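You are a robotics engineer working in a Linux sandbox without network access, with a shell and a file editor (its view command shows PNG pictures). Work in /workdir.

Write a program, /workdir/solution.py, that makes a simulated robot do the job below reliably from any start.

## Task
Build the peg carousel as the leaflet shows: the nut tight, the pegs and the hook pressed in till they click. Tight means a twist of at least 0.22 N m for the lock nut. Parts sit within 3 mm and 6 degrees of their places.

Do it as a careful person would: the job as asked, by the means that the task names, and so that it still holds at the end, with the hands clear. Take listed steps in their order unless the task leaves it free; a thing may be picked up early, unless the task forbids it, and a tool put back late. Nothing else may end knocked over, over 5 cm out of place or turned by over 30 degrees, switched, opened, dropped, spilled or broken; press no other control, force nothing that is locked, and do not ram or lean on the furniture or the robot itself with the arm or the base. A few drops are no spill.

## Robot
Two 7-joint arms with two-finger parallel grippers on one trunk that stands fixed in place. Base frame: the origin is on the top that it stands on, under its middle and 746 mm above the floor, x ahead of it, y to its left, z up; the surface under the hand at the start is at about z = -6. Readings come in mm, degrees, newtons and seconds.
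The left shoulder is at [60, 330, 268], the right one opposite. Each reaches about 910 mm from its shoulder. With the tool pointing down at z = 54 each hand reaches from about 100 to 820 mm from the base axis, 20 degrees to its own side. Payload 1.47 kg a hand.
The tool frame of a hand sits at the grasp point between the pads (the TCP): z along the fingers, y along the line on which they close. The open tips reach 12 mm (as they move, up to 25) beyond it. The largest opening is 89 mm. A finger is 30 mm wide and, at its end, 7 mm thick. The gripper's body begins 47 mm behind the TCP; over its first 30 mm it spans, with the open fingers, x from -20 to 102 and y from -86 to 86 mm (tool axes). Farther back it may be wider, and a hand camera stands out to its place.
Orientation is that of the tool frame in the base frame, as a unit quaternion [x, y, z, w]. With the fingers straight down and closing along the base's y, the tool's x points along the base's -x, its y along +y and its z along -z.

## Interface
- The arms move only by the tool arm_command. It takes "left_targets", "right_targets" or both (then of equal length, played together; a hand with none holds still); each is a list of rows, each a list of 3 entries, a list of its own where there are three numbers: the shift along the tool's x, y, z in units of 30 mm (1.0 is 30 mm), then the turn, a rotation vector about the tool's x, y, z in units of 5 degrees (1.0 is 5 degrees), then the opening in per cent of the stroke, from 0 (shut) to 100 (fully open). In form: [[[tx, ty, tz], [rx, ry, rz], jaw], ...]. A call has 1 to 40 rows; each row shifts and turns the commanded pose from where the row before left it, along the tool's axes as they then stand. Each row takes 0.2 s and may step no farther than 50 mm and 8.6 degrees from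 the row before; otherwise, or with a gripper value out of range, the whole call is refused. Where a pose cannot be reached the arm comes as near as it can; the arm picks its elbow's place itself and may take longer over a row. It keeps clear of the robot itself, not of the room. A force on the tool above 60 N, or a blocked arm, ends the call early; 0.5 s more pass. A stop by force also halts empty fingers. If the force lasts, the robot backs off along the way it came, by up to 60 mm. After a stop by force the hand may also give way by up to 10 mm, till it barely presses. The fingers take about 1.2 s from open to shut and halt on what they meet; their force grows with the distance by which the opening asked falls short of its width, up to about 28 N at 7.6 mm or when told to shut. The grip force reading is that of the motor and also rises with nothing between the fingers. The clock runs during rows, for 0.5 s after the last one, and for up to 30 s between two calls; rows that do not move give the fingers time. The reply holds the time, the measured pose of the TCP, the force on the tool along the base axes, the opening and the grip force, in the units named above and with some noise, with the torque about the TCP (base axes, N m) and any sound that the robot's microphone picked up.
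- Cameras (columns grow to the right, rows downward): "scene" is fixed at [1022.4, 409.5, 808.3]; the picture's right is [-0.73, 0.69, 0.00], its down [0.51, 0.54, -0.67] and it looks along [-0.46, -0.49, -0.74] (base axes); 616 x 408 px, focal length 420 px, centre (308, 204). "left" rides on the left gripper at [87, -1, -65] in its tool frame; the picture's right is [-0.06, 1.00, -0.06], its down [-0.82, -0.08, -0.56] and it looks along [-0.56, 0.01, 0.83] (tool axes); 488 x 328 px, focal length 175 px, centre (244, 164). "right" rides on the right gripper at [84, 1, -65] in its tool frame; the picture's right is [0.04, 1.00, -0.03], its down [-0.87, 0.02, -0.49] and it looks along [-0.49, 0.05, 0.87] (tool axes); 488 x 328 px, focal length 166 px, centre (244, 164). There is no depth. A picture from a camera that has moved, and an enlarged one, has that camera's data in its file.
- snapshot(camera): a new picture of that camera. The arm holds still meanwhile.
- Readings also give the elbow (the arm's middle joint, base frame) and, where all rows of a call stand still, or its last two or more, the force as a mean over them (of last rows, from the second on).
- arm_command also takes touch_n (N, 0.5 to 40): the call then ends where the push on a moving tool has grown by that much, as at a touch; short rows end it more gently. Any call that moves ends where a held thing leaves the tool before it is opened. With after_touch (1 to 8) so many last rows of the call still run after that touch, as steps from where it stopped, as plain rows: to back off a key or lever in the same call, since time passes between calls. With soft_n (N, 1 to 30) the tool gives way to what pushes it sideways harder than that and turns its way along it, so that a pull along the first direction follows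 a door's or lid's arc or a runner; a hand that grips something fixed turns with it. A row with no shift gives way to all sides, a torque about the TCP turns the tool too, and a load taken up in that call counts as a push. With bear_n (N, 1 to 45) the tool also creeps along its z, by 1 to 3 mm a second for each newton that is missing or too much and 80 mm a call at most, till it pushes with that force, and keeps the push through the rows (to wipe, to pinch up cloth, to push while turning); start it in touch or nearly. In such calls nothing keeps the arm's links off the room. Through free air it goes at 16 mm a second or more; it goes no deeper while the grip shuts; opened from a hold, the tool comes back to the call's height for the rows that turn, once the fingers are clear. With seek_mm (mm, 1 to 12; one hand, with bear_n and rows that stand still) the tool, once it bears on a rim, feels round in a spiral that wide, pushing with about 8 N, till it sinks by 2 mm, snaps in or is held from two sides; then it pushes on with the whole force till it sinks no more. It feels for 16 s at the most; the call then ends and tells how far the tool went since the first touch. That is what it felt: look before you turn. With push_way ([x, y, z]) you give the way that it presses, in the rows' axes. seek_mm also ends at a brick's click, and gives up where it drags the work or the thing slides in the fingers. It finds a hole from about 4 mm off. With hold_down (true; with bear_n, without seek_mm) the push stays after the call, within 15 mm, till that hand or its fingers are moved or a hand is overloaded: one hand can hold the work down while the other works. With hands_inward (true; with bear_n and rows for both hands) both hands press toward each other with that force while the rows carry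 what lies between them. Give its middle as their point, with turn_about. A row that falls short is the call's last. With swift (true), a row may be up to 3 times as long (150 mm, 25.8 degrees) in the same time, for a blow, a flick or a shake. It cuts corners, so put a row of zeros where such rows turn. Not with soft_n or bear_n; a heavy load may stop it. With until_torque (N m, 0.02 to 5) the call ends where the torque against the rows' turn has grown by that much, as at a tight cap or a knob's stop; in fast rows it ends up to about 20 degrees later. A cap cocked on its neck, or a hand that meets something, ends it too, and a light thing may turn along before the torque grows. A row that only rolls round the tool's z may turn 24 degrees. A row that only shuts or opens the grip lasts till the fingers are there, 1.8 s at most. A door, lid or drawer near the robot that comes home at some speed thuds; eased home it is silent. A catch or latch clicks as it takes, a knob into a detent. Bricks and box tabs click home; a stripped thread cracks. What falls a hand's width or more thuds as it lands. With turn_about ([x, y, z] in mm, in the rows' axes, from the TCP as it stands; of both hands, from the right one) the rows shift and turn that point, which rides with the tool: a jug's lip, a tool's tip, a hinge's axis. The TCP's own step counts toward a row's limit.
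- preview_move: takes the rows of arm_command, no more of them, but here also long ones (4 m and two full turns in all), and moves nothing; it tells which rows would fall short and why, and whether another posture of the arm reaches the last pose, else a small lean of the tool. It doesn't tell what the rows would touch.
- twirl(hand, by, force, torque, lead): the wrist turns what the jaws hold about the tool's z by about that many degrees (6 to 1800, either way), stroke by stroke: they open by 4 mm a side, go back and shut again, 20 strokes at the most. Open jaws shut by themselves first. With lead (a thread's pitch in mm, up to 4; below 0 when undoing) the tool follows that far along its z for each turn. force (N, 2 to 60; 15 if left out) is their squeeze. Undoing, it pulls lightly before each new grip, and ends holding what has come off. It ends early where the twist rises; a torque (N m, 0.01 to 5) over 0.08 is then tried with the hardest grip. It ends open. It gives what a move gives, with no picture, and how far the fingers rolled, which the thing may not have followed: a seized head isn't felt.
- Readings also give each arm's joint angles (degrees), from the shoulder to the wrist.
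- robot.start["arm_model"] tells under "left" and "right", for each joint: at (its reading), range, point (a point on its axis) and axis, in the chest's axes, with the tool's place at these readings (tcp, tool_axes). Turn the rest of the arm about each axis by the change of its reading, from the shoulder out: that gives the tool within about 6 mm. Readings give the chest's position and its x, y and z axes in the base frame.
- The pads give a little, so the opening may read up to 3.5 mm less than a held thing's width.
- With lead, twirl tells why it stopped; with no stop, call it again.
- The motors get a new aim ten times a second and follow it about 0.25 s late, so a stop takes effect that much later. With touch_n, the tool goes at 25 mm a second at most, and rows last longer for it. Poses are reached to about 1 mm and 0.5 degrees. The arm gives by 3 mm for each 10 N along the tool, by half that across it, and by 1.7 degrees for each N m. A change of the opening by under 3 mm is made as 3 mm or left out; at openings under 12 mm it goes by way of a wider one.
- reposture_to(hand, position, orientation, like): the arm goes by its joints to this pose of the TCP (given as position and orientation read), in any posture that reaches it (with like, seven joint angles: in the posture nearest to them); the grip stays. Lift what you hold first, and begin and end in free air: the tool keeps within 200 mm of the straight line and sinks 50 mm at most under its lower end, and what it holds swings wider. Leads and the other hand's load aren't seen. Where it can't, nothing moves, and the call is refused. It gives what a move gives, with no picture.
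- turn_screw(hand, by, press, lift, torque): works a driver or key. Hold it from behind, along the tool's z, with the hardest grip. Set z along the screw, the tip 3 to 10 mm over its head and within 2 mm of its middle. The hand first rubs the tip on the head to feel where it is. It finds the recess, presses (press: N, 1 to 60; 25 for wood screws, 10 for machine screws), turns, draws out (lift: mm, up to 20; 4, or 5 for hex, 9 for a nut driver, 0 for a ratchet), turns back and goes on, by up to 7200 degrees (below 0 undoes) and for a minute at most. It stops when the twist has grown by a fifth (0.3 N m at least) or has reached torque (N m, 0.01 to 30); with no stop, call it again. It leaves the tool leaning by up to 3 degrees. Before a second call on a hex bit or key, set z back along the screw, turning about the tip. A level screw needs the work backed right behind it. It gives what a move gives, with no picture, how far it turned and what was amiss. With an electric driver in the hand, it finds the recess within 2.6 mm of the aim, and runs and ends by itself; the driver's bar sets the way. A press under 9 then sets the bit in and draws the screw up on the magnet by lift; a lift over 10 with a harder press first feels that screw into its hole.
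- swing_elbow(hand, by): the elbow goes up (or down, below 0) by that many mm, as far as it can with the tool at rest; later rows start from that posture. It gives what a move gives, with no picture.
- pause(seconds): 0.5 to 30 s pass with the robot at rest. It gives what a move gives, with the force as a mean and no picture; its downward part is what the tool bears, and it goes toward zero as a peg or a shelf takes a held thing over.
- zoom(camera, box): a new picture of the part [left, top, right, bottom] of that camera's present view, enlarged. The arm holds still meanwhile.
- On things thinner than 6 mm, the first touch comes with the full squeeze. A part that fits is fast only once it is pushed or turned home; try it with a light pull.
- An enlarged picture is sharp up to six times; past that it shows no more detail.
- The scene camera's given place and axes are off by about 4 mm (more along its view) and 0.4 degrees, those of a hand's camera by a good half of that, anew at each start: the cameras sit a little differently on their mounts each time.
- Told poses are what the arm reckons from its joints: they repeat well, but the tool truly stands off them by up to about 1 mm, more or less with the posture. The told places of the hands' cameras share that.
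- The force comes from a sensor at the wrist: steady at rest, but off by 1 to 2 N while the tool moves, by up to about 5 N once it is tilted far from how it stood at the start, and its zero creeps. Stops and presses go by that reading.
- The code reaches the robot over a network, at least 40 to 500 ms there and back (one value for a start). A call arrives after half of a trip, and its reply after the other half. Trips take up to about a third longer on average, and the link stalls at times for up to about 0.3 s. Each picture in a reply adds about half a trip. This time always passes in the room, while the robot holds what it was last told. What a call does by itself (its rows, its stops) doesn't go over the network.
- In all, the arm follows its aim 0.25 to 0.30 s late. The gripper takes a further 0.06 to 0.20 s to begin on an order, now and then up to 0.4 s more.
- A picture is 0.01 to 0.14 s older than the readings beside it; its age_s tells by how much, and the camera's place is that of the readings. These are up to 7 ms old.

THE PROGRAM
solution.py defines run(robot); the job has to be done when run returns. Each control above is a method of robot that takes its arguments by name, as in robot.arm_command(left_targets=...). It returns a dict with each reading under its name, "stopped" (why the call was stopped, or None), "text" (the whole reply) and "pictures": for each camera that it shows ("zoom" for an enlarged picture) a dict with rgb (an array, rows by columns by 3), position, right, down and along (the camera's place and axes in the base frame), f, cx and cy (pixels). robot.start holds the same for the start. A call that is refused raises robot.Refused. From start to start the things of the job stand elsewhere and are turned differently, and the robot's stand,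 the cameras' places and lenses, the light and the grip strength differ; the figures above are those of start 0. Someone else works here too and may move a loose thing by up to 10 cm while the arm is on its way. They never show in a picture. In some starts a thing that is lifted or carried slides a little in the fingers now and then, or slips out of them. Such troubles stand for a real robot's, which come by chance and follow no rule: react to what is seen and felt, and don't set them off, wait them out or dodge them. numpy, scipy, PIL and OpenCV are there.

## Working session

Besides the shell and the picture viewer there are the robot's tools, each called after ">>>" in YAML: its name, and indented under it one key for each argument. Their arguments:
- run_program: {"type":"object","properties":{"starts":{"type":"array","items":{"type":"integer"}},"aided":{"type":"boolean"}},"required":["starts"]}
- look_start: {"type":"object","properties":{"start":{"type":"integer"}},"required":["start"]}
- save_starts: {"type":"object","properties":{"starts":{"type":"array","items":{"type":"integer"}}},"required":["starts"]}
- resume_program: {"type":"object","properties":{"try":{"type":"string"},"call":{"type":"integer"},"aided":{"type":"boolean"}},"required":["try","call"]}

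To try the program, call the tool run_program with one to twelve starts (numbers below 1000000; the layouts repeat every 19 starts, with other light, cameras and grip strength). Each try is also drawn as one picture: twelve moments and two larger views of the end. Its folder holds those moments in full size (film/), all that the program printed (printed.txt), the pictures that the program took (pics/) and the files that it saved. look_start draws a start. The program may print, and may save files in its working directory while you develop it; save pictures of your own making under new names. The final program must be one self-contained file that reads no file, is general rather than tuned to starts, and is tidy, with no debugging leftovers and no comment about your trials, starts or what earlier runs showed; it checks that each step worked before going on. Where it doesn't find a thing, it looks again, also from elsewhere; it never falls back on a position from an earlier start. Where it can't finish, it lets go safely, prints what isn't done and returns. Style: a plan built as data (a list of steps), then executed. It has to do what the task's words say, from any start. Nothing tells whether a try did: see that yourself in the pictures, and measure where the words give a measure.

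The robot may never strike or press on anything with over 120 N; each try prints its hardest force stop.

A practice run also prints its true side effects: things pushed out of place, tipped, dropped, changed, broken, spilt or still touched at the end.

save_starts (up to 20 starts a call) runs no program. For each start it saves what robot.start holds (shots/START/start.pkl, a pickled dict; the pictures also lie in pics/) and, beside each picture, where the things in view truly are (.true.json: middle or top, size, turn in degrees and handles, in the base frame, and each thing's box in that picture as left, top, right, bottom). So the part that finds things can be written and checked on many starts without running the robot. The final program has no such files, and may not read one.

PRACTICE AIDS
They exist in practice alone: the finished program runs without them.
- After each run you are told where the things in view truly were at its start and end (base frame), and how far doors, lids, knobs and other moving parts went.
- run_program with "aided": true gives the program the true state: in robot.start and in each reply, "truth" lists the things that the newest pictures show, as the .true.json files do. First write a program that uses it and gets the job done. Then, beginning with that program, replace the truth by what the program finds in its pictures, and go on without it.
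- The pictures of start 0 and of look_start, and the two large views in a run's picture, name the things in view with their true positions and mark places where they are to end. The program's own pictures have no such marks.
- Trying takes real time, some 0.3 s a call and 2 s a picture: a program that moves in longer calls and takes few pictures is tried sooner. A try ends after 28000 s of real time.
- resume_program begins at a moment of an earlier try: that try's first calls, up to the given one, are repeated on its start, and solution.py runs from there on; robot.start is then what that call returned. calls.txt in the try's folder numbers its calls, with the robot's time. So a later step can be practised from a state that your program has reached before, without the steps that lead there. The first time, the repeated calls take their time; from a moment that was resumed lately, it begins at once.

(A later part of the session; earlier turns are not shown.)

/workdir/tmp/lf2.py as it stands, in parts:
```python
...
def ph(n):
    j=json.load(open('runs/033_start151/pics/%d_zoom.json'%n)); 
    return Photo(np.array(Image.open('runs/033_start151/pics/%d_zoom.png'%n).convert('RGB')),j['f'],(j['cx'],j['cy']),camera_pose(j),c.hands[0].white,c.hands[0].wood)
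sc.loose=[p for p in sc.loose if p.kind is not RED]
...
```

>>> run_program:
  starts: [177,179,180,181,182,183,184,185,186,187]
  aided: false

```text
start 177: the program ran to its end; ended at 2370 s after 1189 calls; force stops 0; side effects: none; picture: runs/042_start177/film.png
truly, at the start (base frame, mm): carousel arm middle [552.0, -433.0, 18.0], turned 68.0 degrees; carousel arm middle [505.0, -371.0, 20.0], turned 75.0 degrees; carousel arm middle [508.0, -249.0, 10.0], turned 163.0 degrees; carousel arm middle [301.0, -410.0, 9.0], turned 9.0 degrees; carousel arm middle [415.0, -418.0, 19.0], turned 3.0 degrees; carousel arm middle [398.0, -205.0, 10.0], turned 98.0 degrees; hanging peg middle [469.0, 150.0, 44.0], turned 68.0 degrees; hanging peg middle [591.0, 68.0, 44.0], turned -111.0 degrees; hanging peg middle [526.0, 184.0, 44.0], turned 24.0 degrees; hanging peg middle [482.0, 196.0, 44.0], turned 74.0 degrees; hanging peg middle [615.0, 161.0, 44.0], turned 134.0 degrees; hanging peg middle [659.0, 69.0, 13.0], turned -124.0 degrees; hanging peg middle [546.0, 80.0, 44.0], turned 139.0 degrees; hanging peg middle [502.0, 91.0, 44.0], turned -155.0 degrees; hanging peg middle [569.0, 30.0, 13.0], turned 165.0 degrees; hanging peg middle [600.0, 117.0, 13.0], turned 112.0 degrees
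truly, at the end (base frame, mm): carousel arm middle [529.0, -47.0, 62.0], turned 73.0 degrees; carousel arm middle [579.0, -100.0, 62.0], turned 13.0 degrees; carousel arm middle [558.0, -169.0, 62.0], turned -46.0 degrees; carousel arm middle [458.0, -64.0, 62.0], turned 134.0 degrees; carousel arm middle [437.0, -133.0, 62.0], turned -167.0 degrees; carousel arm middle [487.0, -186.0, 62.0], turned -106.0 degrees; hanging peg middle [440.0, -133.0, 52.0], turned 6.0 degrees; hanging peg middle [557.0, -167.0, 52.0], turned -114.0 degrees; hanging peg middle [460.0, -66.0, 52.0], turned -23.0 degrees; hanging peg middle [528.0, -50.0, 52.0], turned 43.0 degrees; hanging peg middle [576.0, -101.0, 52.0], turned 117.0 degrees; hanging peg middle [488.0, -184.0, 52.0], turned 77.0 degrees; hanging peg middle [395.0, -143.0, 52.0], turned 137.0 degrees; hanging peg middle [621.0, -90.0, 52.0], turned 128.0 degrees; hanging peg middle [589.0, -200.0, 52.0], turned -112.0 degrees; hanging peg middle [475.0, -228.0, 52.0], turned 59.0 degrees
free what lies under the rack: a yellow peg lay in the way of the red peg
free what lies under the rack: the left arm has no free way
free what lies under the rack: the arm has to be taken anew
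free what lies under the rack: the red peg had to be raked out first
free what lies under the rack: the arm has to be taken anew
set in red peg 1: the red peg has to be taken anew
The carousel is built.

start 179: the program ran to its end; ended at 1578 s after 1025 calls; force stops 0; side effects: none; picture: runs/042_start179/film.png
truly, at the start (base frame, mm): carousel arm middle [608.0, -309.0, 26.0], turned -103.0 degrees; carousel arm middle [566.0, -280.0, 26.0], turned 85.0 degrees; carousel arm middle [525.0, -276.0, 26.0], turned 85.0 degrees; carousel arm middle [483.0, -272.0, 26.0], turned 85.0 degrees; carousel arm middle [468.0, -163.0, 16.0], turned -9.0 degrees; carousel arm middle [407.0, -249.0, 26.0], turned 67.0 degrees; hanging peg middle [417.0, 216.0, 19.0], turned -88.0 degrees; hanging peg middle [643.0, 170.0, 19.0], turned 134.0 degrees; hanging peg middle [578.0, 167.0, 51.0], turned 156.0 degrees; hanging peg middle [491.0, 223.0, 51.0], turned 111.0 degrees; hanging peg middle [587.0, 263.0, 51.0], turned 8.0 degrees; hanging peg middle [582.0, 215.0, 51.0], turned 147.0 degrees; hanging peg middle [449.0, 275.0, 51.0], turned 17.0 degrees; hanging peg middle [532.0, 171.0, 51.0], turned -116.0 degrees; hanging peg middle [441.0, 180.0, 51.0], turned 149.0 degrees; hanging peg middle [633.0, 212.0, 19.0], turned 11.0 degrees
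truly, at the end (base frame, mm): carousel arm middle [587.0, -71.0, 68.0], turned -35.0 degrees; carousel arm middle [534.0, 43.0, 68.0], turned 85.0 degrees; carousel arm middle [593.0, 1.0, 68.0], turned 25.0 degrees; carousel arm middle [468.0, 12.0, 68.0], turned 145.0 degrees; carousel arm middle [461.0, -60.0, 68.0], turned -155.0 degrees; carousel arm middle [521.0, -102.0, 68.0], turned -95.0 degrees; hanging peg middle [584.0, -70.0, 59.0], turned 43.0 degrees; hanging peg middle [521.0, -99.0, 59.0], turned 152.0 degrees; hanging peg middle [464.0, -58.0, 59.0], turned 142.0 degrees; hanging peg middle [470.0, 11.0, 59.0], turned 80.0 degrees; hanging peg middle [534.0, 40.0, 59.0], turned 10.0 degrees; hanging peg middle [591.0, 0.0, 59.0], turned 131.0 degrees; hanging peg middle [538.0, 86.0, 59.0], turned 18.0 degrees; hanging peg middle [622.0, -96.0, 59.0], turned -56.0 degrees; hanging peg middle [633.0, 19.0, 59.0], turned 104.0 degrees; hanging peg middle [517.0, -145.0, 59.0], turned -12.0 degrees
set in yellow peg 1: the yellow peg has to be taken anew
The carousel is built.

start 180: the program ran to its end; ended at 1918 s after 1095 calls; force stops 0; side effects: none; picture: runs/042_start180/film.png
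truly, at the start (base frame, mm): carousel arm middle [674.0, -246.0, 5.0], turned -121.0 degrees; carousel arm middle [605.0, -104.0, 9.0], turned 110.0 degrees; carousel arm middle [523.0, -236.0, 19.0], turned 91.0 degrees; carousel arm middle [481.0, -236.0, 19.0], turned 91.0 degrees; carousel arm middle [416.0, -123.0, 9.0], turned -38.0 degrees; carousel arm middle [359.0, -286.0, 9.0], turned -106.0 degrees; hanging peg middle [436.0, 257.0, 44.0], turned -11.0 degrees; hanging peg middle [577.0, 175.0, 12.0], turned -84.0 degrees; hanging peg middle [564.0, 224.0, 12.0], turned -106.0 degrees; hanging peg middle [482.0, 258.0, 44.0], turned 143.0 degrees; hanging peg middle [527.0, 307.0, 44.0], turned 119.0 degrees; hanging peg middle [636.0, 223.0, 7.0], turned -63.0 degrees; hanging peg middle [563.0, 295.0, 12.0], turned -170.0 degrees; hanging peg middle [390.0, 256.0, 44.0], turned 21.0 degrees; hanging peg middle [391.0, 208.0, 44.0], turned -3.0 degrees; hanging peg middle [481.0, 306.0, 44.0], turned 29.0 degrees
truly, at the end (base frame, mm): carousel arm middle [498.0, 83.0, 61.0], turned 91.0 degrees; carousel arm middle [563.0, -24.0, 61.0], turned -28.0 degrees; carousel arm middle [561.0, 49.0, 61.0], turned 32.0 degrees; carousel arm middle [437.0, -27.0, 61.0], turned -148.0 degrees; carousel arm middle [501.0, -62.0, 61.0], turned -88.0 degrees; carousel arm middle [436.0, 46.0, 61.0], turned 151.0 degrees; hanging peg middle [438.0, 44.0, 52.0], turned -56.0 degrees; hanging peg middle [561.0, -23.0, 52.0], turned -23.0 degrees; hanging peg middle [440.0, -26.0, 52.0], turned -114.0 degrees; hanging peg middle [559.0, 47.0, 52.0], turned 99.0 degrees; hanging peg middle [498.0, 80.0, 52.0], turned 105.0 degrees; hanging peg middle [501.0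, -59.0, 52.0], turned 176.0 degrees; hanging peg middle [503.0, -105.0, 52.0], turned 24.0 degrees; hanging peg middle [398.0, 67.0, 52.0], turned -24.0 degrees; hanging peg middle [598.0, 71.0, 52.0], turned -64.0 degrees; hanging peg middle [497.0, 126.0, 52.0], turned 31.0 degrees
set in yellow peg 3: the yellow peg has to be taken anew
set in red peg 1: the red peg cannot be seated as it is held
The carousel is built.

start 181: the program ran to its end; ended at 1687 s after 993 calls; force stops 0; side effects: none; picture: runs/042_start181/film.png
truly, at the start (base frame, mm): carousel arm middle [568.0, -237.0, 24.0], turned 79.0 degrees; carousel arm middle [527.0, -229.0, 24.0], turned 79.0 degrees; carousel arm middle [485.0, -221.0, 24.0], turned 79.0 degrees; carousel arm middle [444.0, -213.0, 24.0], turned 79.0 degrees; carousel arm middle [403.0, -206.0, 24.0], turned 79.0 degrees; carousel arm middle [362.0, -198.0, 24.0], turned 79.0 degrees; hanging peg middle [582.0, 215.0, 49.0], turned -7.0 degrees; hanging peg middle [510.0, 326.0, 49.0], turned 39.0 degrees; hanging peg middle [546.0, 270.0, 49.0], turned -164.0 degrees; hanging peg middle [537.0, 223.0, 49.0], turned 180.0 degrees; hanging peg middle [464.0, 335.0, 49.0], turned 70.0 degrees; hanging peg middle [634.0, 294.0, 17.0], turned -99.0 degrees; hanging peg middle [600.0, 309.0, 49.0], turned -30.0 degrees; hanging peg middle [435.0, 205.0, 17.0], turned 139.0 degrees; hanging peg middle [655.0, 223.0, 17.0], turned 13.0 degrees; hanging peg middle [492.0, 232.0, 49.0], turned -78.0 degrees
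truly, at the end (base frame, mm): carousel arm middle [525.0, 97.0, 66.0], turned 79.0 degrees; carousel arm middle [581.0, 49.0, 66.0], turned 19.0 degrees; carousel arm middle [567.0, -22.0, 66.0], turned -40.0 degrees; carousel arm middle [499.0, -47.0, 66.0], turned -100.0 degrees; carousel arm middle [443.0, 1.0, 66.0], turned -161.0 degrees; carousel arm middle [457.0, 72.0, 66.0], turned 139.0 degrees; hanging peg middle [565.0, -21.0, 57.0], turned -51.0 degrees; hanging peg middle [578.0, 48.0, 57.0], turned 17.0 degrees; hanging peg middle [446.0, 2.0, 57.0], turned -179.0 degrees; hanging peg middle [499.0, -44.0, 57.0], turned 165.0 degrees; hanging peg middle [459.0, 71.0, 57.0], turned 9.0 degrees; hanging peg middle [525.0, 94.0, 57.0], turned -95.0 degrees; hanging peg middle [533.0, 139.0, 56.0], turned -44.0 degrees; hanging peg middle [600.0, -51.0, 57.0], turned -147.0 degrees; hanging peg middle [491.0, -89.0, 57.0], turned -9.0 degrees; hanging peg middle [402.0, -13.0, 57.0], turned -77.0 degrees
set in yellow peg 6: a hook lay in the way of the yellow peg
set in yellow peg 6: the yellow peg has to be taken anew
set in red peg 2: the red peg has to be taken anew
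set in red peg 2: the red peg slipped out of the fingers
The carousel is built.

start 182: the program ran to its end; ended at 1628 s after 762 calls; force stops 0; side effects: none; picture: runs/042_start182/film.png
truly, at the start (base frame, mm): carousel arm middle [537.0, -374.0, 26.0], turned 57.0 degrees; carousel arm middle [522.0, -518.0, 4.0], turned -10.0 degrees; carousel arm middle [481.0, -362.0, 26.0], turned 76.0 degrees; carousel arm middle [635.0, -208.0, 10.0], turned 42.0 degrees; carousel arm middle [383.0, -421.0, 26.0], turned 77.0 degrees; carousel arm middle [337.0, -354.0, 25.0], turned 59.0 degrees; hanging peg middle [419.0, 94.0, 14.0], turned -144.0 degrees; hanging peg middle [562.0, 134.0, 50.0], turned 172.0 degrees; hanging peg middle [496.0, 51.0, 50.0], turned 161.0 degrees; hanging peg middle [507.0, 97.0, 50.0], turned -123.0 degrees; hanging peg middle [451.0, 61.0, 50.0], turned 165.0 degrees; hanging peg middle [692.0, 105.0, 19.0], turned -13.0 degrees; hanging peg middle [473.0, 154.0, 50.0], turned 28.0 degrees; hanging peg middle [607.0, 124.0, 50.0], turned -125.0 degrees; hanging peg middle [518.0, 144.0, 50.0], turned 100.0 degrees; hanging peg middle [541.0, 40.0, 50.0], turned 11.0 degrees
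truly, at the end (base frame, mm): carousel arm middle [439.0, -176.0, 68.0], turned -165.0 degrees; carousel arm middle [460.0, -104.0, 68.0], turned 133.0 degrees; carousel arm middle [491.0, -228.0, 68.0], turned -104.0 degrees; carousel arm middle [507.0, -103.0, 24.0], turned 161.0 degrees; carousel arm middle [560.0, -210.0, 68.0], turned -45.0 degrees; carousel arm middle [580.0, -142.0, 68.0], turned 13.0 degrees; hanging peg middle [559.0, -208.0, 60.0], turned 138.0 degrees; hanging peg middle [528.0, -89.0, 44.0], turned 175.0 degrees; hanging peg middle [441.0, -175.0, 60.0], turned 113.0 degrees; hanging peg middle [462.0, -107.0, 60.0], turned -156.0 degrees; hanging peg middle [577.0, -142.0, 60.0], turned 73.0 degrees; hanging peg middle [491.0, -226.0, 60.0], turned 76.0 degrees; hanging peg middle [473.0, 154.0, 50.0], turned 28.0 degrees; hanging peg middle [607.0, 124.0, 50.0], turned -125.0 degrees; hanging peg middle [518.0, 144.0, 50.0], turned 100.0 degrees; hanging peg middle [541.0, 40.0, 50.0], turned 11.0 degrees
set in the last arm: the fingers cannot get at the arm
set in the last arm: the fingers cannot get at the arm
free what lies under the rack: the yellow peg had to be raked out first
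free what lies under the rack: the yellow peg had to be raked out first
set the lock nut on: the lock nut does not sit in its seat
set in yellow peg 2: the yellow peg has to be taken anew
set in yellow peg 6: the yellow peg does not sit in its seat
set in yellow peg 6: the fingers cannot get at the yellow peg
set in yellow peg 6: the fingers cannot get at the yellow peg
set in yellow peg 6: the fingers cannot get at the yellow peg
set in yellow peg 6: the fingers cannot get at the yellow peg
set in yellow peg 6: the fingers cannot get at the yellow peg
set in yellow peg 6: the fingers cannot get at the yellow peg
set in yellow peg 6: the fingers cannot get at the yellow peg
set in yellow peg 6: the fingers cannot get at the yellow peg
set in yellow peg 6: the fingers cannot get at the yellow peg
set in yellow peg 6: the fingers cannot get at the yellow peg
set in yellow peg 6: the fingers cannot get at the yellow peg
set in yellow peg 6: the fingers cannot get at the yellow peg
set in yellow peg 6: the fingers cannot get at the yellow peg
set in yellow peg 6: the fingers cannot get at the yellow peg
set in yellow peg 6: the fingers cannot get at the yellow peg
set in yellow peg 6: the fingers cannot get at the yellow peg
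set in yellow peg 6: the fingers cannot get at the yellow peg
set in yellow peg 6: the fingers cannot get at the yellow peg
set in yellow peg 6: the fingers cannot get at the yellow peg
Not done: set in yellow peg 6, press in yellow peg 1, press in yellow peg 2, press in yellow peg 3, press in yellow peg 4, press in yellow peg 5, press in yellow peg 6, set in red peg 1, set in red peg 2, set in red peg 3, set in red peg 4, set in red peg 5, set in red peg 6, press in red peg 1, press in red peg 2, press in red peg 3, press in red peg 4, press in red peg 5, press in red peg 6, set the hook on, press the hook in, turn the carousel back, straighten arm 1, straighten arm 2, straighten arm 3, straighten arm 4, straighten arm 5, straighten arm 6, take the hands away

start 183: the program ran to its end; ended at 1837 s after 979 calls; force stops 0; side effects: none; picture: runs/042_start183/film.png
truly, at the start (base frame, mm): carousel arm middle [566.0, -296.0, 22.0], turned 81.0 degrees; carousel arm middle [525.0, -290.0, 22.0], turned 81.0 degrees; carousel arm middle [593.0, -193.0, 9.0], turned -13.0 degrees; carousel arm middle [442.0, -277.0, 22.0], turned 81.0 degrees; carousel arm middle [401.0, -270.0, 22.0], turned 81.0 degrees; carousel arm middle [359.0, -263.0, 22.0], turned 81.0 degrees; hanging peg middle [483.0, 217.0, 47.0], turned 18.0 degrees; hanging peg middle [536.0, 258.0, 47.0], turned -85.0 degrees; hanging peg middle [623.0, 252.0, 16.0], turned -179.0 degrees; hanging peg middle [613.0, 210.0, 16.0], turned -15.0 degrees; hanging peg middle [647.0, 159.0, 16.0], turned -91.0 degrees; hanging peg middle [566.0, 156.0, 47.0], turned -97.0 degrees; hanging peg middle [367.0, 269.0, 4.0], turned -2.0 degrees; hanging peg middle [361.0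, 151.0, 4.0], turned -11.0 degrees; hanging peg middle [438.0, 225.0, 47.0], turned 137.0 degrees; hanging peg middle [574.0, 203.0, 47.0], turned -4.0 degrees
truly, at the end (base frame, mm): carousel arm middle [446.0, 9.0, 64.0], turned 142.0 degrees; carousel arm middle [435.0, -63.0, 64.0], turned -159.0 degrees; carousel arm middle [491.0, -108.0, 64.0], turned -99.0 degrees; carousel arm middle [559.0, -82.0, 64.0], turned -39.0 degrees; carousel arm middle [570.0, -11.0, 64.0], turned 21.0 degrees; carousel arm middle [513.0, 35.0, 64.0], turned 82.0 degrees; hanging peg middle [437.0, -62.0, 55.0], turned -13.0 degrees; hanging peg middle [568.0, -12.0, 55.0], turned -145.0 degrees; hanging peg middle [448.0, 7.0, 55.0], turned -180.0 degrees; hanging peg middle [513.0, 33.0, 55.0], turned -166.0 degrees; hanging peg middle [491.0, -106.0, 55.0], turned 156.0 degrees; hanging peg middle [557.0, -81.0, 55.0], turned -127.0 degrees; hanging peg middle [484.0, -151.0, 55.0], turned -102.0 degrees; hanging peg middle [592.0, -110.0, 55.0], turned 46.0 degrees; hanging peg middle [412.0, 36.0, 55.0], turned 93.0 degrees; hanging peg middle [611.0, 5.0, 55.0], turned 11.0 degrees
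set in yellow peg 5: a hook lay in the way of the yellow peg
set in red peg 2: the red peg has to be taken anew
The carousel is built.

start 184: the program ran to its end; ended at 251 s after 27 calls; force stops 0; side effects: none; picture: runs/042_start184/film.png
truly, at the start (base frame, mm): carousel arm middle [686.0, -195.0, 5.0], turned 120.0 degrees; carousel arm middle [576.0, -151.0, 20.0], turned 101.0 degrees; carousel arm middle [524.0, -141.0, 20.0], turned 106.0 degrees; carousel arm middle [622.0, -6.0, 4.0], turned 125.0 degrees; carousel arm middle [491.0, -244.0, 17.0], turned 89.0 degrees; carousel arm middle [411.0, -183.0, 20.0], turned 101.0 degrees; hanging peg middle [481.0, 396.0, 14.0], turned 34.0 degrees; hanging peg middle [463.0, 281.0, 45.0], turned -20.0 degrees; hanging peg middle [310.0, 350.0, 45.0], turned 161.0 degrees; hanging peg middle [539.0, 291.0, 14.0], turned -155.0 degrees; hanging peg middle [445.0, 376.0, 45.0], turned 114.0 degrees; hanging peg middle [409.0, 320.0, 45.0], turned -46.0 degrees; hanging peg middle [328.0, 255.0, 45.0], turned 168.0 degrees; hanging peg middle [373.0, 264.0, 45.0], turned 163.0 degrees; hanging peg middle [493.0, 310.0, 14.0], turned -179.0 degrees; hanging peg middle [400.0, 367.0, 45.0], turned 102.0 degrees
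truly, at the end (base frame, mm): carousel arm middle [686.0, -195.0, 5.0], turned 120.0 degrees; carousel arm middle [576.0, -151.0, 20.0], turned 101.0 degrees; carousel arm middle [524.0, -141.0, 20.0], turned 106.0 degrees; carousel arm middle [622.0, -6.0, 4.0], turned 125.0 degrees; carousel arm middle [491.0, -244.0, 17.0], turned 89.0 degrees; carousel arm middle [411.0, -183.0, 20.0], turned 101.0 degrees; hanging peg middle [481.0, 396.0, 14.0], turned 34.0 degrees; hanging peg middle [463.0, 281.0, 45.0], turned -20.0 degrees; hanging peg middle [310.0, 350.0, 45.0], turned 161.0 degrees; hanging peg middle [539.0, 291.0, 14.0], turned -155.0 degrees; hanging peg middle [445.0, 376.0, 45.0], turned 114.0 degrees; hanging peg middle [409.0, 320.0, 45.0], turned -46.0 degrees; hanging peg middle [328.0, 255.0, 45.0], turned 168.0 degrees; hanging peg middle [373.0, 264.0, 45.0], turned 163.0 degrees; hanging peg middle [493.0, 310.0, 14.0], turned -179.0 degrees; hanging peg middle [400.0, 367.0, 45.0], turned 102.0 degrees
ree way
find the hub: the left arm has no free way
find the hub: the left arm has no free way
find the hub: the left arm has no free way
find the hub: the left arm has no free way
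find the hub: the left arm has no free way
find the hub: the left arm has no free way
find the hub: the left arm has no free way
find the hub: the left arm has no free way
find the hub: the left arm has no free way
find the hub: the left arm has no free way
find the hub: the left arm has no free way
find the hub: the left arm has no free way
find the hub: the left arm has no free way
take the hands away: the left arm has no free way
take the hands away: the left arm has no free way
take the hands away: the left arm has no free way
take the hands away: the left arm has no free way
take the hands away: the left arm has no free way
take the hands away: the left arm has no free way
take the hands away: the left arm has no free way
take the hands away: the left arm has no free way
take the hands away: the left arm has no free way
take the hands away: the left arm has no free way
take the hands away: the left arm has no free way
take the hands away: the left arm has no free way
take the hands away: the left arm has no free way
take the hands away: the left arm has no free way
take the hands away: the left arm has no free way
take the hands away: the left arm has no free way
take the hands away: the left arm has no free way
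take the hands away: the left arm has no free way
take the hands away: the left arm has no free way
take the hands away: the left arm has no free way
Not done: find the hub, measure the hub, find the parts, set in arm 1, set in arm 2, set in arm 3, set in arm 4, set in arm 5, clear the gap beside the rack, set in the last arm, free what lies under the rack, set the lock nut on, tighten the lock nut, set in yellow peg 1, set in yellow peg 2, set in yellow peg 3, set in yellow peg 4, set in yellow peg 5, set in yellow peg 6, press in yellow peg 1, press in yellow peg 2, press in yellow peg 3, press in yellow peg 4, press in yellow peg 5, press in yellow peg 6, set in red peg 1, set in red peg 2, set in red peg 3, set in red peg 4, set in red peg 5, set in red peg 6, press in red peg 1, press in red peg 2, press in red peg 3, press in red peg 4, press in red peg 5, press in red peg 6, set the hook on, press the hook in, turn the carousel back, straighten arm 1, straighten arm 2, straighten arm 3, straighten arm 4, straighten arm 5, straighten arm 6, take the hands away

start 185: the program ran to its end; ended at 1778 s after 1062 calls; force stops 0; side effects: none; picture: runs/042_start185/film.png
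truly, at the start (base frame, mm): carousel arm middle [640.0, 50.0, 5.0], turned 26.0 degrees; carousel arm middle [622.0, -79.0, 17.0], turned 104.0 degrees; carousel arm middle [708.0, -114.0, 8.0], turned -22.0 degrees; carousel arm middle [541.0, -99.0, 17.0], turned 104.0 degrees; carousel arm middle [464.0, -209.0, 1.0], turned 21.0 degrees; carousel arm middle [449.0, -74.0, 17.0], turned 46.0 degrees; hanging peg middle [432.0, 383.0, 42.0], turned -51.0 degrees; hanging peg middle [372.0, 276.0, 10.0], turned -177.0 degrees; hanging peg middle [399.0, 326.0, 42.0], turned 79.0 degrees; hanging peg middle [530.0, 418.0, 10.0], turned 162.0 degrees; hanging peg middle [466.0, 441.0, 42.0], turned 86.0 degrees; hanging peg middle [388.0, 372.0, 42.0], turned 41.0 degrees; hanging peg middle [332.0, 408.0, 42.0], turned -79.0 degrees; hanging peg middle [354.0, 315.0, 42.0], turned 104.0 degrees; hanging peg middle [477.0, 394.0, 42.0], turned 137.0 degrees; hanging peg middle [559.0, 327.0, 10.0], turned 4.0 degrees
truly, at the end (base frame, mm): carousel arm middle [452.0, 94.0, 59.0], turned -135.0 degrees; carousel arm middle [486.0, 215.0, 59.0], turned 104.0 degrees; carousel arm middle [556.0, 196.0, 59.0], turned 44.0 degrees; carousel arm middle [434.0, 165.0, 59.0], turned 164.0 degrees; carousel arm middle [522.0, 74.0, 59.0], turned -75.0 degrees; carousel arm middle [574.0, 126.0, 59.0], turned -15.0 degrees; hanging peg middle [554.0, 194.0, 50.0], turned -48.0 degrees; hanging peg middle [572.0, 126.0, 50.0], turned -93.0 degrees; hanging peg middle [454.0, 96.0, 50.0], turned 80.0 degrees; hanging peg middle [522.0, 77.0, 50.0], turned 159.0 degrees; hanging peg middle [486.0, 213.0, 50.0], turned 57.0 degrees; hanging peg middle [436.0, 164.0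, 50.0], turned 25.0 degrees; hanging peg middle [475.0, 257.0, 50.0], turned -62.0 degrees; hanging peg middle [421.0, 63.0, 50.0], turned 44.0 degrees; hanging peg middle [587.0, 226.0, 50.0], turned 93.0 degrees; hanging peg middle [534.0, 33.0, 50.0], turned 107.0 degrees
set in yellow peg 2: the yellow peg has to be taken anew
straighten arm 1: the right arm has no free way
The carousel is built.

start 186: the program ran to its end; ended at 1612 s after 1076 calls; force stops 0; side effects: none; picture: runs/042_start186/film.png
truly, at the start (base frame, mm): carousel arm middle [676.0, -148.0, 21.0], turned -92.0 degrees; carousel arm middle [609.0, -141.0, 22.0], turned 118.0 degrees; carousel arm middle [648.0, -36.0, 8.0], turned 38.0 degrees; carousel arm middle [540.0, -177.0, 22.0], turned 105.0 degrees; carousel arm middle [485.0, -171.0, 21.0], turned 92.0 degrees; carousel arm middle [459.0, -236.0, 22.0], turned 107.0 degrees; hanging peg middle [344.0, 233.0, 47.0], turned -22.0 degrees; hanging peg middle [376.0, 291.0, 47.0], turned -52.0 degrees; hanging peg middle [364.0, 337.0, 47.0], turned -31.0 degrees; hanging peg middle [433.0, 257.0, 47.0], turned 111.0 degrees; hanging peg middle [477.0, 269.0, 47.0], turned 106.0 degrees; hanging peg middle [549.0, 295.0, 16.0], turned -45.0 degrees; hanging peg middle [319.0, 326.0, 47.0], turned -114.0 degrees; hanging peg middle [332.0, 279.0, 47.0], turned -120.0 degrees; hanging peg middle [388.0, 245.0, 47.0], turned 85.0 degrees; hanging peg middle [529.0, 252.0, 15.0], turned 161.0 degrees
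truly, at the end (base frame, mm): carousel arm middle [550.0, 117.0, 64.0], turned 44.0 degrees; carousel arm middle [515.0, -4.0, 64.0], turned -76.0 degrees; carousel arm middle [445.0, 15.0, 64.0], turned -135.0 degrees; carousel arm middle [480.0, 137.0, 64.0], turned 104.0 degrees; carousel arm middle [568.0, 46.0, 64.0], turned -16.0 degrees; carousel arm middle [427.0, 86.0, 64.0], turned 165.0 degrees; hanging peg middle [548.0, 115.0, 55.0], turned -6.0 degrees; hanging peg middle [430.0, 85.0, 55.0], turned -53.0 degrees; hanging peg middle [481.0, 134.0, 55.0], turned -74.0 degrees; hanging peg middle [565.0, 47.0, 55.0], turned 139.0 degrees; hanging peg middle [447.0, 17.0, 55.0], turned 58.0 degrees; hanging peg middle [515.0, -1.0, 55.0], turned -58.0 degrees; hanging peg middle [470.0, 179.0, 55.0], turned -84.0 degrees; hanging peg middle [581.0, 147.0, 55.0], turned -75.0 degrees; hanging peg middle [415.0, -15.0, 55.0], turned 54.0 degrees; hanging peg middle [526.0, -46.0, 55.0], turned 121.0 degrees
set in arm 4: the fingers shut to 0 mm on the arm, not 12 mm
set in arm 4: the arm is no longer where it was seen
set in yellow peg 1: the yellow peg slipped out of the fingers
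The carousel is built.

start 187: the program ran to its end; ended at 1637 s after 1007 calls; force stops 0; side effects: none; picture: runs/042_start187/film.png
truly, at the start (base frame, mm): carousel arm middle [550.0, -342.0, 22.0], turned 85.0 degrees; carousel arm middle [508.0, -338.0, 22.0], turned 85.0 degrees; carousel arm middle [466.0, -334.0, 22.0], turned 85.0 degrees; carousel arm middle [512.0, -468.0, 7.0], turned 5.0 degrees; carousel arm middle [400.0, -221.0, 12.0], turned -32.0 degrees; carousel arm middle [341.0, -322.0, 22.0], turned 85.0 degrees; hanging peg middle [388.0, 170.0, 46.0], turned -78.0 degrees; hanging peg middle [484.0, 209.0, 46.0], turned 121.0 degrees; hanging peg middle [429.0, 118.0, 46.0], turned 87.0 degrees; hanging peg middle [479.0, 161.0, 46.0], turned 169.0 degrees; hanging peg middle [600.0, 111.0, 15.0], turned -118.0 degrees; hanging peg middle [623.0, 175.0, 15.0], turned 98.0 degrees; hanging peg middle [392.0, 218.0, 46.0], turned -179.0 degrees; hanging peg middle [525.0, 63.0, 15.0], turned -9.0 degrees; hanging peg middle [438.0, 213.0, 46.0], turned 157.0 degrees; hanging peg middle [434.0, 166.0, 46.0], turned 168.0 degrees
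truly, at the end (base frame, mm): carousel arm middle [536.0, -58.0, 64.0], turned 24.0 degrees; carousel arm middle [403.0, -117.0, 64.0], turned -156.0 degrees; carousel arm middle [528.0, -130.0, 64.0], turned -36.0 degrees; carousel arm middle [477.0, -15.0, 64.0], turned 85.0 degrees; carousel arm middle [462.0, -160.0, 64.0], turned -96.0 degrees; carousel arm middle [410.0, -45.0, 64.0], turned 145.0 degrees; hanging peg middle [412.0, -46.0, 54.0], turned -108.0 degrees; hanging peg middle [477.0, -18.0, 54.0], turned 121.0 degrees; hanging peg middle [405.0, -115.0, 54.0], turned 67.0 degrees; hanging peg middle [534.0, -59.0, 54.0], turned 110.0 degrees; hanging peg middle [462.0, -157.0, 54.0], turned -6.0 degrees; hanging peg middle [526.0, -129.0, 54.0], turned 143.0 degrees; hanging peg middle [481.0, 28.0, 54.0], turned 137.0 degrees; hanging peg middle [457.0, -203.0, 54.0], turned 82.0 degrees; hanging peg middle [375.0, -20.0, 54.0], turned 125.0 degrees; hanging peg middle [576.0, -41.0, 54.0], turned 92.0 degrees
The carousel is built.
```

```bash
cd /workdir; cat runs/042_start184/calls.txt | tr '\n' ';'; echo; ls runs/042_start182/film
```

```text
1 0.1 s zoom;2 8.0 s reposture_to;3 15.6 s reposture_to;4 21.6 s zoom;5 21.9 s zoom;6 23.3 s reposture_to;7 31.0 s reposture_to;8 38.4 s zoom;9 39.5 s arm_command;10 47.9 s arm_command;11 55.3 s zoom;12 68.0 s zoom;13 80.3 s zoom;14 92.4 s zoom;15 104.4 s zoom;16 116.6 s zoom;17 129.0 s zoom;18 141.4 s zoom;19 153.5 s zoom;20 165.9 s zoom;21 178.2 s zoom;22 190.4 s zoom;23 202.5 s zoom;24 214.4 s zoom;25 226.7 s zoom;26 238.8 s zoom;27 251.2 s zoom;
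00_0s.png
01_52s.png
02_85s.png
03_175s.png
04_250s.png
05_397s.png
06_555s.png
07_806s.png
08_943s.png
09_1162s.png
10_1372s.png
11_1628s.png
```

View /workdir/runs/042_start184/film.png

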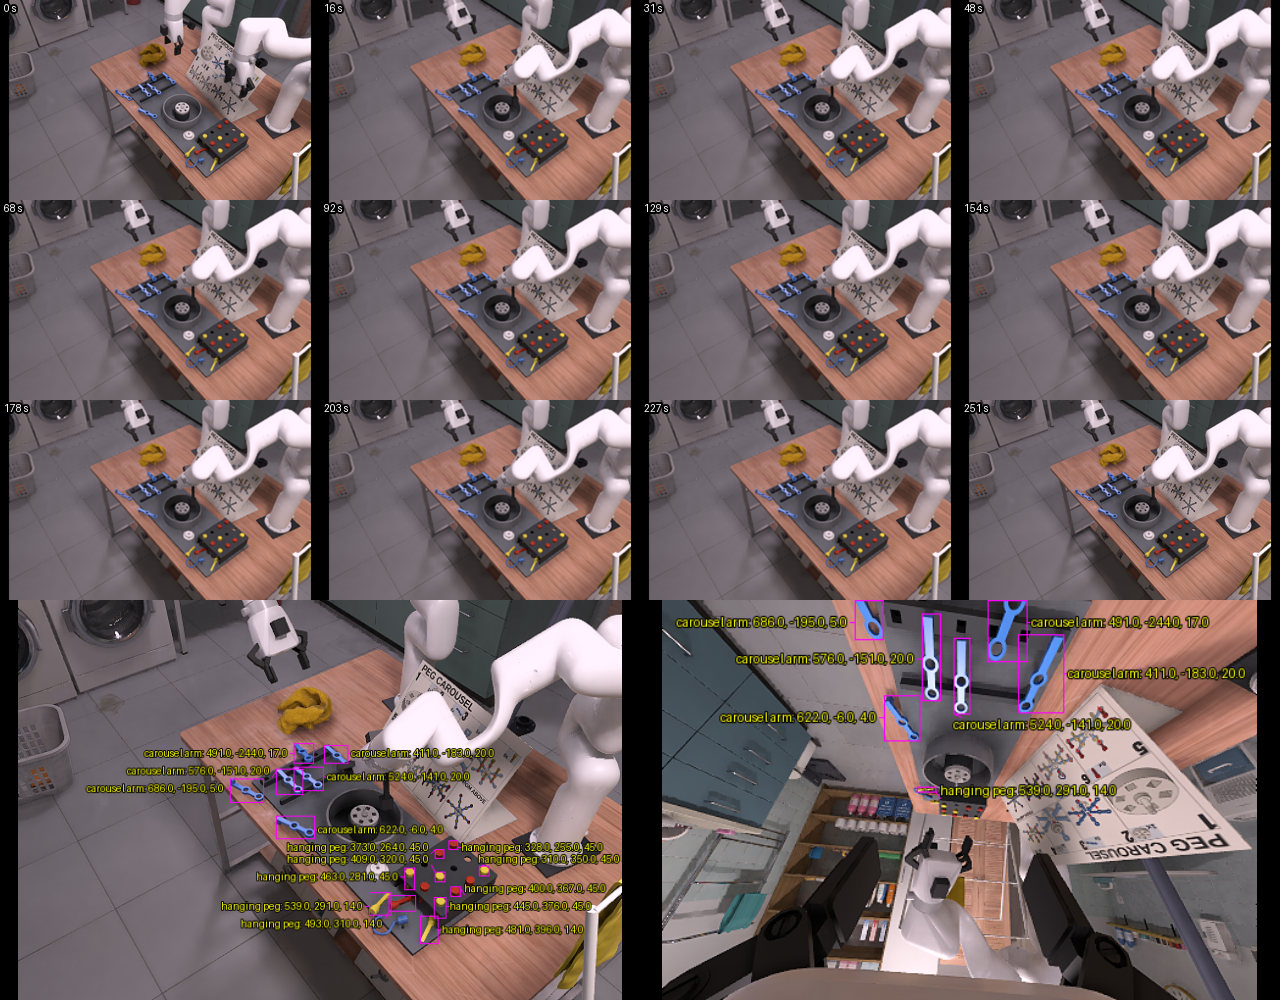

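View /workdir/runs/042_start182/film.png

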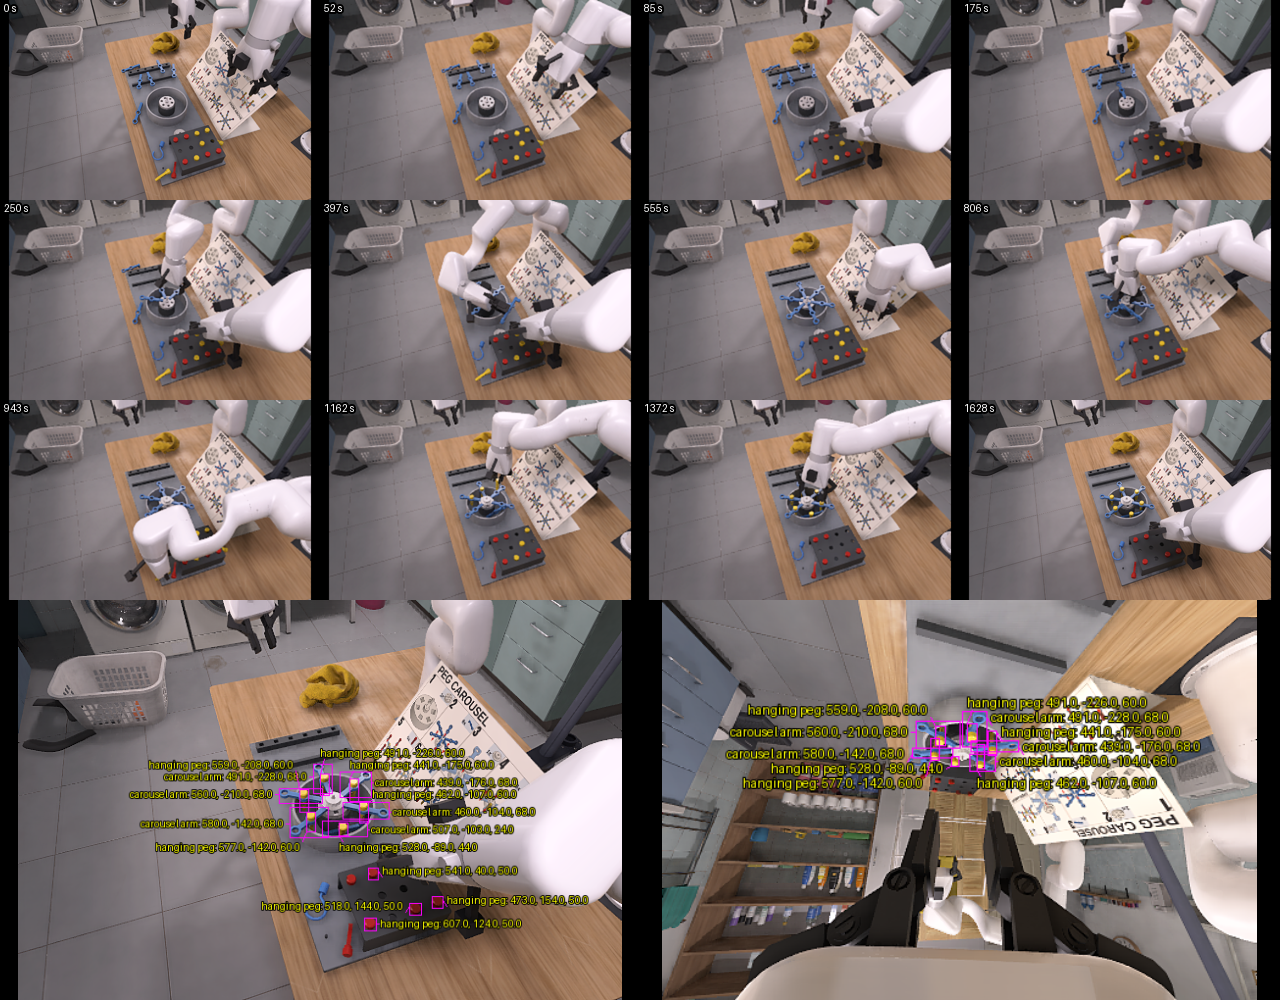

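>>> save_starts:
  starts: [184,182]

```text
shots/184: start.pkl, pics/000_scene.true.json, pics/000_right.true.json, pics/000_left.true.json
shots/182: start.pkl, pics/000_scene.true.json, pics/000_right.true.json, pics/000_left.true.json
```

```bash
cd /workdir && awk '$2>340 && $2<760' runs/042_start182/calls.txt | sed 's/arm_command/a/; s/reposture_to/R/; s/ s / /' | awk '{printf "%s:%d%s ", $1,$2,substr($3,1,1)}'; echo; ls runs/042_start182/pics | grep png | sed 's/_zoom.png//' | sort -n | tr '\n' ' ' | cut -c1-900; cat tmp/mm.py
```

```text
191:341R 192:341z 193:344R 194:345z 195:353R 196:354z 197:357R 198:358z 199:367R 200:367z 201:370R 202:370z 203:376R 204:378a 205:378z 206:382a 207:383a 208:385a 209:386a 210:388a 211:391a 212:394a 213:397R 214:398a 215:400a 216:403R 217:403z 218:404z 219:407a 220:408a 221:409a 222:411a 223:412a 224:416a 225:418R 226:422R 227:426R 228:428a 229:428z 230:428z 231:430a 232:432a 233:433a 234:436a 235:436z 236:437z 237:440a 238:443R 239:443z 240:448R 241:449z 242:455R 243:457a 244:458a 245:460a 246:461a 247:463a 248:464a 249:465a 250:466a 251:470a 252:471a 253:474a 254:478a 255:479a 256:482a 257:484R 258:484z 259:487R 260:487z 261:491R 262:492z 263:495R 264:495z 265:502R 266:502z 267:508R 268:508z 269:513R 270:516a 271:517a 272:518a 273:519a 274:520a 275:523a 276:524a 277:525a 278:526a 279:530a 280:531a 281:534a 282:538a 283:539a 284:541a 285:543R 286:544z 287:548R 288:548z 289:554R 290:555z 291:559a 292:561R 293:564a 294:572R 295:572z 296:578R 297:578z 298:583R 299:583z 300:587R 301:587z 302:589R 303:589z 304:595R 305:595z 306:599R 307:599z 308:603R 309:605a 310:605z 311:609a 312:611a 313:613a 314:617a 315:619a 316:621R 317:623a 318:623z 319:623z 320:625a 321:627a 322:628a 323:629a 324:631a 325:633a 326:638a 327:640a 328:643a 329:644a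 330:645z 331:645z 332:649R 333:650z 334:650z 335:653R 336:655R 337:657a 338:660a 339:662a 340:663a 341:664a 342:666a 343:667a 344:668a 345:670a 346:672a 347:676a 348:677a 349:680a 350:681a 351:682a 352:684a 353:688a 354:690a 355:693a 356:694a 357:695a 358:699a 359:700a 360:703a 361:704a 362:705a 363:707a 364:711a 365:712a 366:715a 367:717a 368:720a 369:724a 370:725a 371:728a 372:729a 373:731a 374:735a 375:736a 376:737a 377:738a 378:739a 379:740a 380:741a 381:742a 382:743a 383:744a 384:746a 385:747a 386:748a 387:749a 388:750a 389:751a 390:752a 391:753a 392:754a 393:755a 394:756a 395:757a 396:759a 
000_left.png 000_right.png 000_scene.png 001 007 009 012 014 017 019 022 024 027 030 033 035 036 037 039 040 042 043 045 046 048 049 051 052 054 055 059 060 061 062 064 065 067 068 070 071 072 074 076 078 079 080 083 085 089 097 098 104 105 108 111 114 124 125 133 134 137 140 143 154 155 163 164 168 170 173 184 186 194 195 199 201 204 214 215 221 222 225 227 230 232 234 236 240 253 254 267 268 273 274 278 280 298 300 302 305 307 309 328 330 333 338 340 342 345 347 349 351 354 363 364 375 376 378 379 549 550 553 555 558 570 571 580 581 590 591 595 597 600 614 616 620 633 634 644 645 650 651 655 663 664 672 673 676 682 683 689 690 693 700 701 710 711 714 720 721 729 730 732 733 736 739 741 743 745 747 749 751 753 755 757 759 762 764 766 768 770 772 774 776 778 780 783 785 787 789 791 793 795 797 799 801 804 806 808 810 812 814 816 818 820 822 
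import sys
from PIL import Image
out=sys.argv[1]; n=int(sys.argv[2]); fs=sys.argv[3:]
ims=[Image.open(f).convert('RGB') for f in fs]
w=max(i.width for i in ims);h=max(i.height for i in ims)
M=Image.new('RGB',(w*n,h*((len(ims)+n-1)//n)))
for i,m in enumerate(ims): M.paste(m,(w*(i%n),h*(i//n)))
M.save(out)
```

```bash
cd /workdir && grep -n "def glimpse_leaflet" -B45 -A22 src/e_find.py | cut -d- -f2- | cut -c1-150; sed -n 30,70p dev/lib.py | cut -c1-200; ls runs/042_start184/pics | head -12; cat runs/042_start184/pics/001_zoom.json
```

```text
    def outline(T, photo):
        points, normals = silhouette(drawn, 1.7, T, photo)
        if kind is NUT:
            face = 13 * (apply(inv(T @ inner), photo.T[:3, 3])[2] > 0)
            rim, outward = silhouette(disc(4.3, (face, face + 0.01)), 0.7, T @ inner, photo)
            return np.r_[points, rim], np.r_[normals, -outward]
        return points, normals

    T, met = fit_edges(outline, [photo.layers(kind.colour) for photo in photos], pivot, photos, slack, reaches)
    return T @ inner, met


def shown(photos, colour, points):
    """How much of the colour the photos show at those of the points that they see."""
    values = np.concatenate([photo.at(photo.score(colour), points) for photo in photos])
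    return values.mean() if len(values) else 0.0


def learn_palette(board, photos):
    """A camera's white, by the grey mat, and the chroma that the wooden table has for it."""
    def colours(points):
        return np.concatenate([photo.at(photo.rgb, points) for photo in photos])

    grey = np.median(colours(apply(board, lattice(range(-300, 301, 10), range(-120, 121, 20), [MAT_TOP]))), 0)
    white = np.float32(photos[0].white[1] * grey / grey[1] * (1.045, 1, 0.95))
    table = colours(apply(board, lattice(range(-380, 381, 10), (-175, -155), [TABLE_TOP])))
    return white, np.median(chroma(table / white), 0)


def find_leaflet(board, photos):
    """The leaflet's stand: a white sheet that rises from the table behind the board."""
    across = np.linspace(-200, 200, 12)
    inside = [(x, 0, 10) for x in across] + [(x, 0, z) for x in (-200, 200) for z in (30, 60, 90, 120)]
    outside = [(x, -10, -6) for x in across] + [(x, 0, z) for x in (-225, 225) for z in (10, 20, 30, 40)]
    places = np.array([board @ shift(x, y, TABLE_TOP) for x in range(-160, 161, 8) for y in range(136, 250, 4)])
    places = np.concatenate([places @ turn(z=yaw) for yaw in range(-16, 17, 2)])
    score = 0
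    for probes, sign in ((inside, 1), (outside, -1)):
        points = apply(LEAFLET_LEAN, probes) @ places[:, :3, :3].transpose(0, 2, 1) + places[:, None, :3, 3]
        score += sign * sum(sample(photo.score("white"), photo.project(points)).mean(1) for photo in photos)
    outline = partial(silhouette, box(210, (0, 3), (0, 297)).at(LEAFLET_LEAN), 8)
    return LEAFLET.at(fit_edges(outline, [photo.layers("white") for photo in photos], places[score.argmax()], photos,
                                (5, 5, 0.01, 0.01, 0.01, 2), (9, 9, 6, 3))[0])


65:def glimpse_leaflet(board, picture):
    """The leaflet's stand, roughly, from the fixed camera's picture."""
    photo = Photo(picture["rgb"], picture["f"], (picture["cx"], picture["cy"]), camera_pose(picture))
    sheet = apply(board @ shift(0, 185, TABLE_TOP) @ LEAFLET_LEAN, lattice(range(-120, 121, 8), [0], range(40, 200, 8)))
    photo.white = np.float32(np.percentile(photo.at(photo.rgb, sheet), 70, axis=0))
    return find_leaflet(board, [photo])


def find_cloth(board, photos):
    """Boxes round wide things whose colour is much warmer than the table's."""
    grid = lattice(range(-630, 540, 6), range(-190, 320, 6), [-45])
    points, edge = apply(board, grid), apply(board, lattice(range(-380, 381, 10), (-175, -155), [TABLE_TOP]))
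    votes = np.zeros(len(grid))
    warmth = [np.float32(np.log((photo.rgb[..., 0] + 6.0) / (photo.rgb[..., 2] + 6.0) * photo.white[2] / photo.white[0]))
              for photo in photos]
    wood = np.median(np.concatenate([photo.at(image, edge) for photo, image in zip(photos, warmth)]))
    for photo, image in zip(photos, warmth):
        votes += np.sign(sample(image, [photo.project(points)])[0] - wood - 0.25) * photo.sees(points)
    wide = cv2.morphologyEx(np.uint8(votes > 0).reshape(195, -1), cv2.MORPH_OPEN, np.ones((8, 8)))
    count, labels = cv2.connectedComponents(wide)
    spans = [np.percentile(grid[labels.ravel() == k], (0, 100), axis=0).T for k in range(1, count)]
    return [box(x + (inset, -inset), y + (inset, -inset), (TABLE_TOP, top)).at(board)
            for x, y, _ in spans for inset, top in ((-8, -25), (12, 10))]
    for h in('left','right'):
        def seen(pts):
            pts=apply(B,pts); return np.concatenate([sample(ph.rgb,[ph.project(pts)])[0][ph.sees(pts)] for ph in P[h]])
        m=np.median(seen([(x,y,MAT_TOP) for x in range(-300,301,10) for y in range(-120,121,20)]),0)
        for q in P[h]: q.white=np.float32(q.white[1]*m/m[1]*[1.045,1,0.95])
        w=np.percentile(tint(np.log(seen([(x,y,TABLE_TOP) for x in range(-380,381,10) for y in (-175,-155)])/q.white+.05),'yellow'),70)
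        for q in P[h]: q.wood=w
    return B,P,d
def ortho(ph,T,x0,x1,y0,y1,s,grid=0,img=None):
    X,Y=np.meshgrid(np.arange(x0,x1,1/s),np.arange(y1,y0,-1/s))
    im=sample(ph.rgb if img is None else img,ph.project(apply(T,np.stack([X,Y,0*X],-1)))); ov=im.copy()
    if grid:
        for v in range(int(np.ceil(x0/grid))*grid,int(x1),grid): u=int(round((v-x0)*s)); cv2.line(ov,(u,0),(u,len(X)),(0,255,0),1); cv2.putText(im,str(v),(u+1,12),0,.35,(255,0,255),1)
        for v in range(int(np.ceil(y0/grid))*grid,int(y1),grid): u=int(round((y1-v)*s)); cv2.line(ov,(0,u),(X.shape[1],u),(0,255,0),1); cv2.putText(im,str(v),(1,u-2),0,.35,(255,0,255),1)
    return cv2.addWeighted(im,.75,ov,.25,0)
def closeup(ph,kind,T,size=110,px=380,score=False):
    c=apply(T,kind.middle); k=px/size/ph.scale(c); u=ph.project(c); M=np.array([[k,0,px/2-k*u[0]],[0,k,px/2-k*u[1]]])
    im=cv2.warpAffine(np.uint8(np.dstack([ph.score(kind.colour)*255]*3)) if score else ph.rgb,M,(px,px),flags=cv2.INTER_CUBIC)
    pts,n=silhouette(kind.shape,1.7,T,ph)
    if len(pts):
        off,dep=find_edges(ph.layers(kind.colour),ph.project(pts),n,1.5*ph.scale(c))
        for p,o,e in zip(ph.project(pts)*k+M[:,2],off/ph.scale(c),dep): cv2.circle(im,np.int32(p*8),6,(0,255,0) if e>.25 and abs(o)<1.2 else (255,0,255),-1,cv2.LINE_AA,3)
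    return im
_t=open('/workdir/dev/tail.py').read(); import io,zlib; _G=globals()
exec(_t[_t.index('class _P'):_t.index('def note')])
def note(level,*a,**k):
    if level<=VERBOSE: print(*[np.round(x,2) if isinstance(x,(float,np.floating,np.ndarray)) else x for x in a])
def records(f):
    with open(f,'rb') as h:
        while True:
            try: yield pickle.load(h)
            except EOFError: return
def state(run,step):
    rec=[x for x in records('/workdir/runs/%s/states.bin'%run) if x[0]==step][-1]
    link=Link.__new__(Link); c,link.readings=_loads(rec[2],link); link.clicks=0; return c
def kept(run,n): return _loads(next(islice(records('/workdir/runs/%s/keeps.bin'%run),n,None))[1])
def put(c,h,T):
    Q,ok=h.chain.solve(T); assert ok[0]
    c.link.readings.update({h.side+'_position':T[:3,3],h.side+'_orientation':Rotation.from_matrix(T[:3,:3]).as_quat(),h.side+'_joint angles':np.degrees(Q[0])})
def failed(name):
    link=Link.__new__(Link); c,link.readings=_loads(open('/workdir/tmp/fail%s.bin'%name,'rb').read(),link); link.clicks=0; return c
000_left.json
000_left.png
000_right.json
000_right.png
000_scene.json
000_scene.png
001_zoom.json
001_zoom.png
006_zoom.json
006_zoom.png
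008_zoom.json
008_zoom.png
{"position": [268.4, 294.4, 410.6], "right": [-0.0554, 0.9983, -0.018], "down": [0.8182, 0.0556, 0.5724], "along": [0.5723, 0.017, -0.8199], "f": 169.5, "cx": 244.0, "cy": 164.0, "age_s": 0.031}
```

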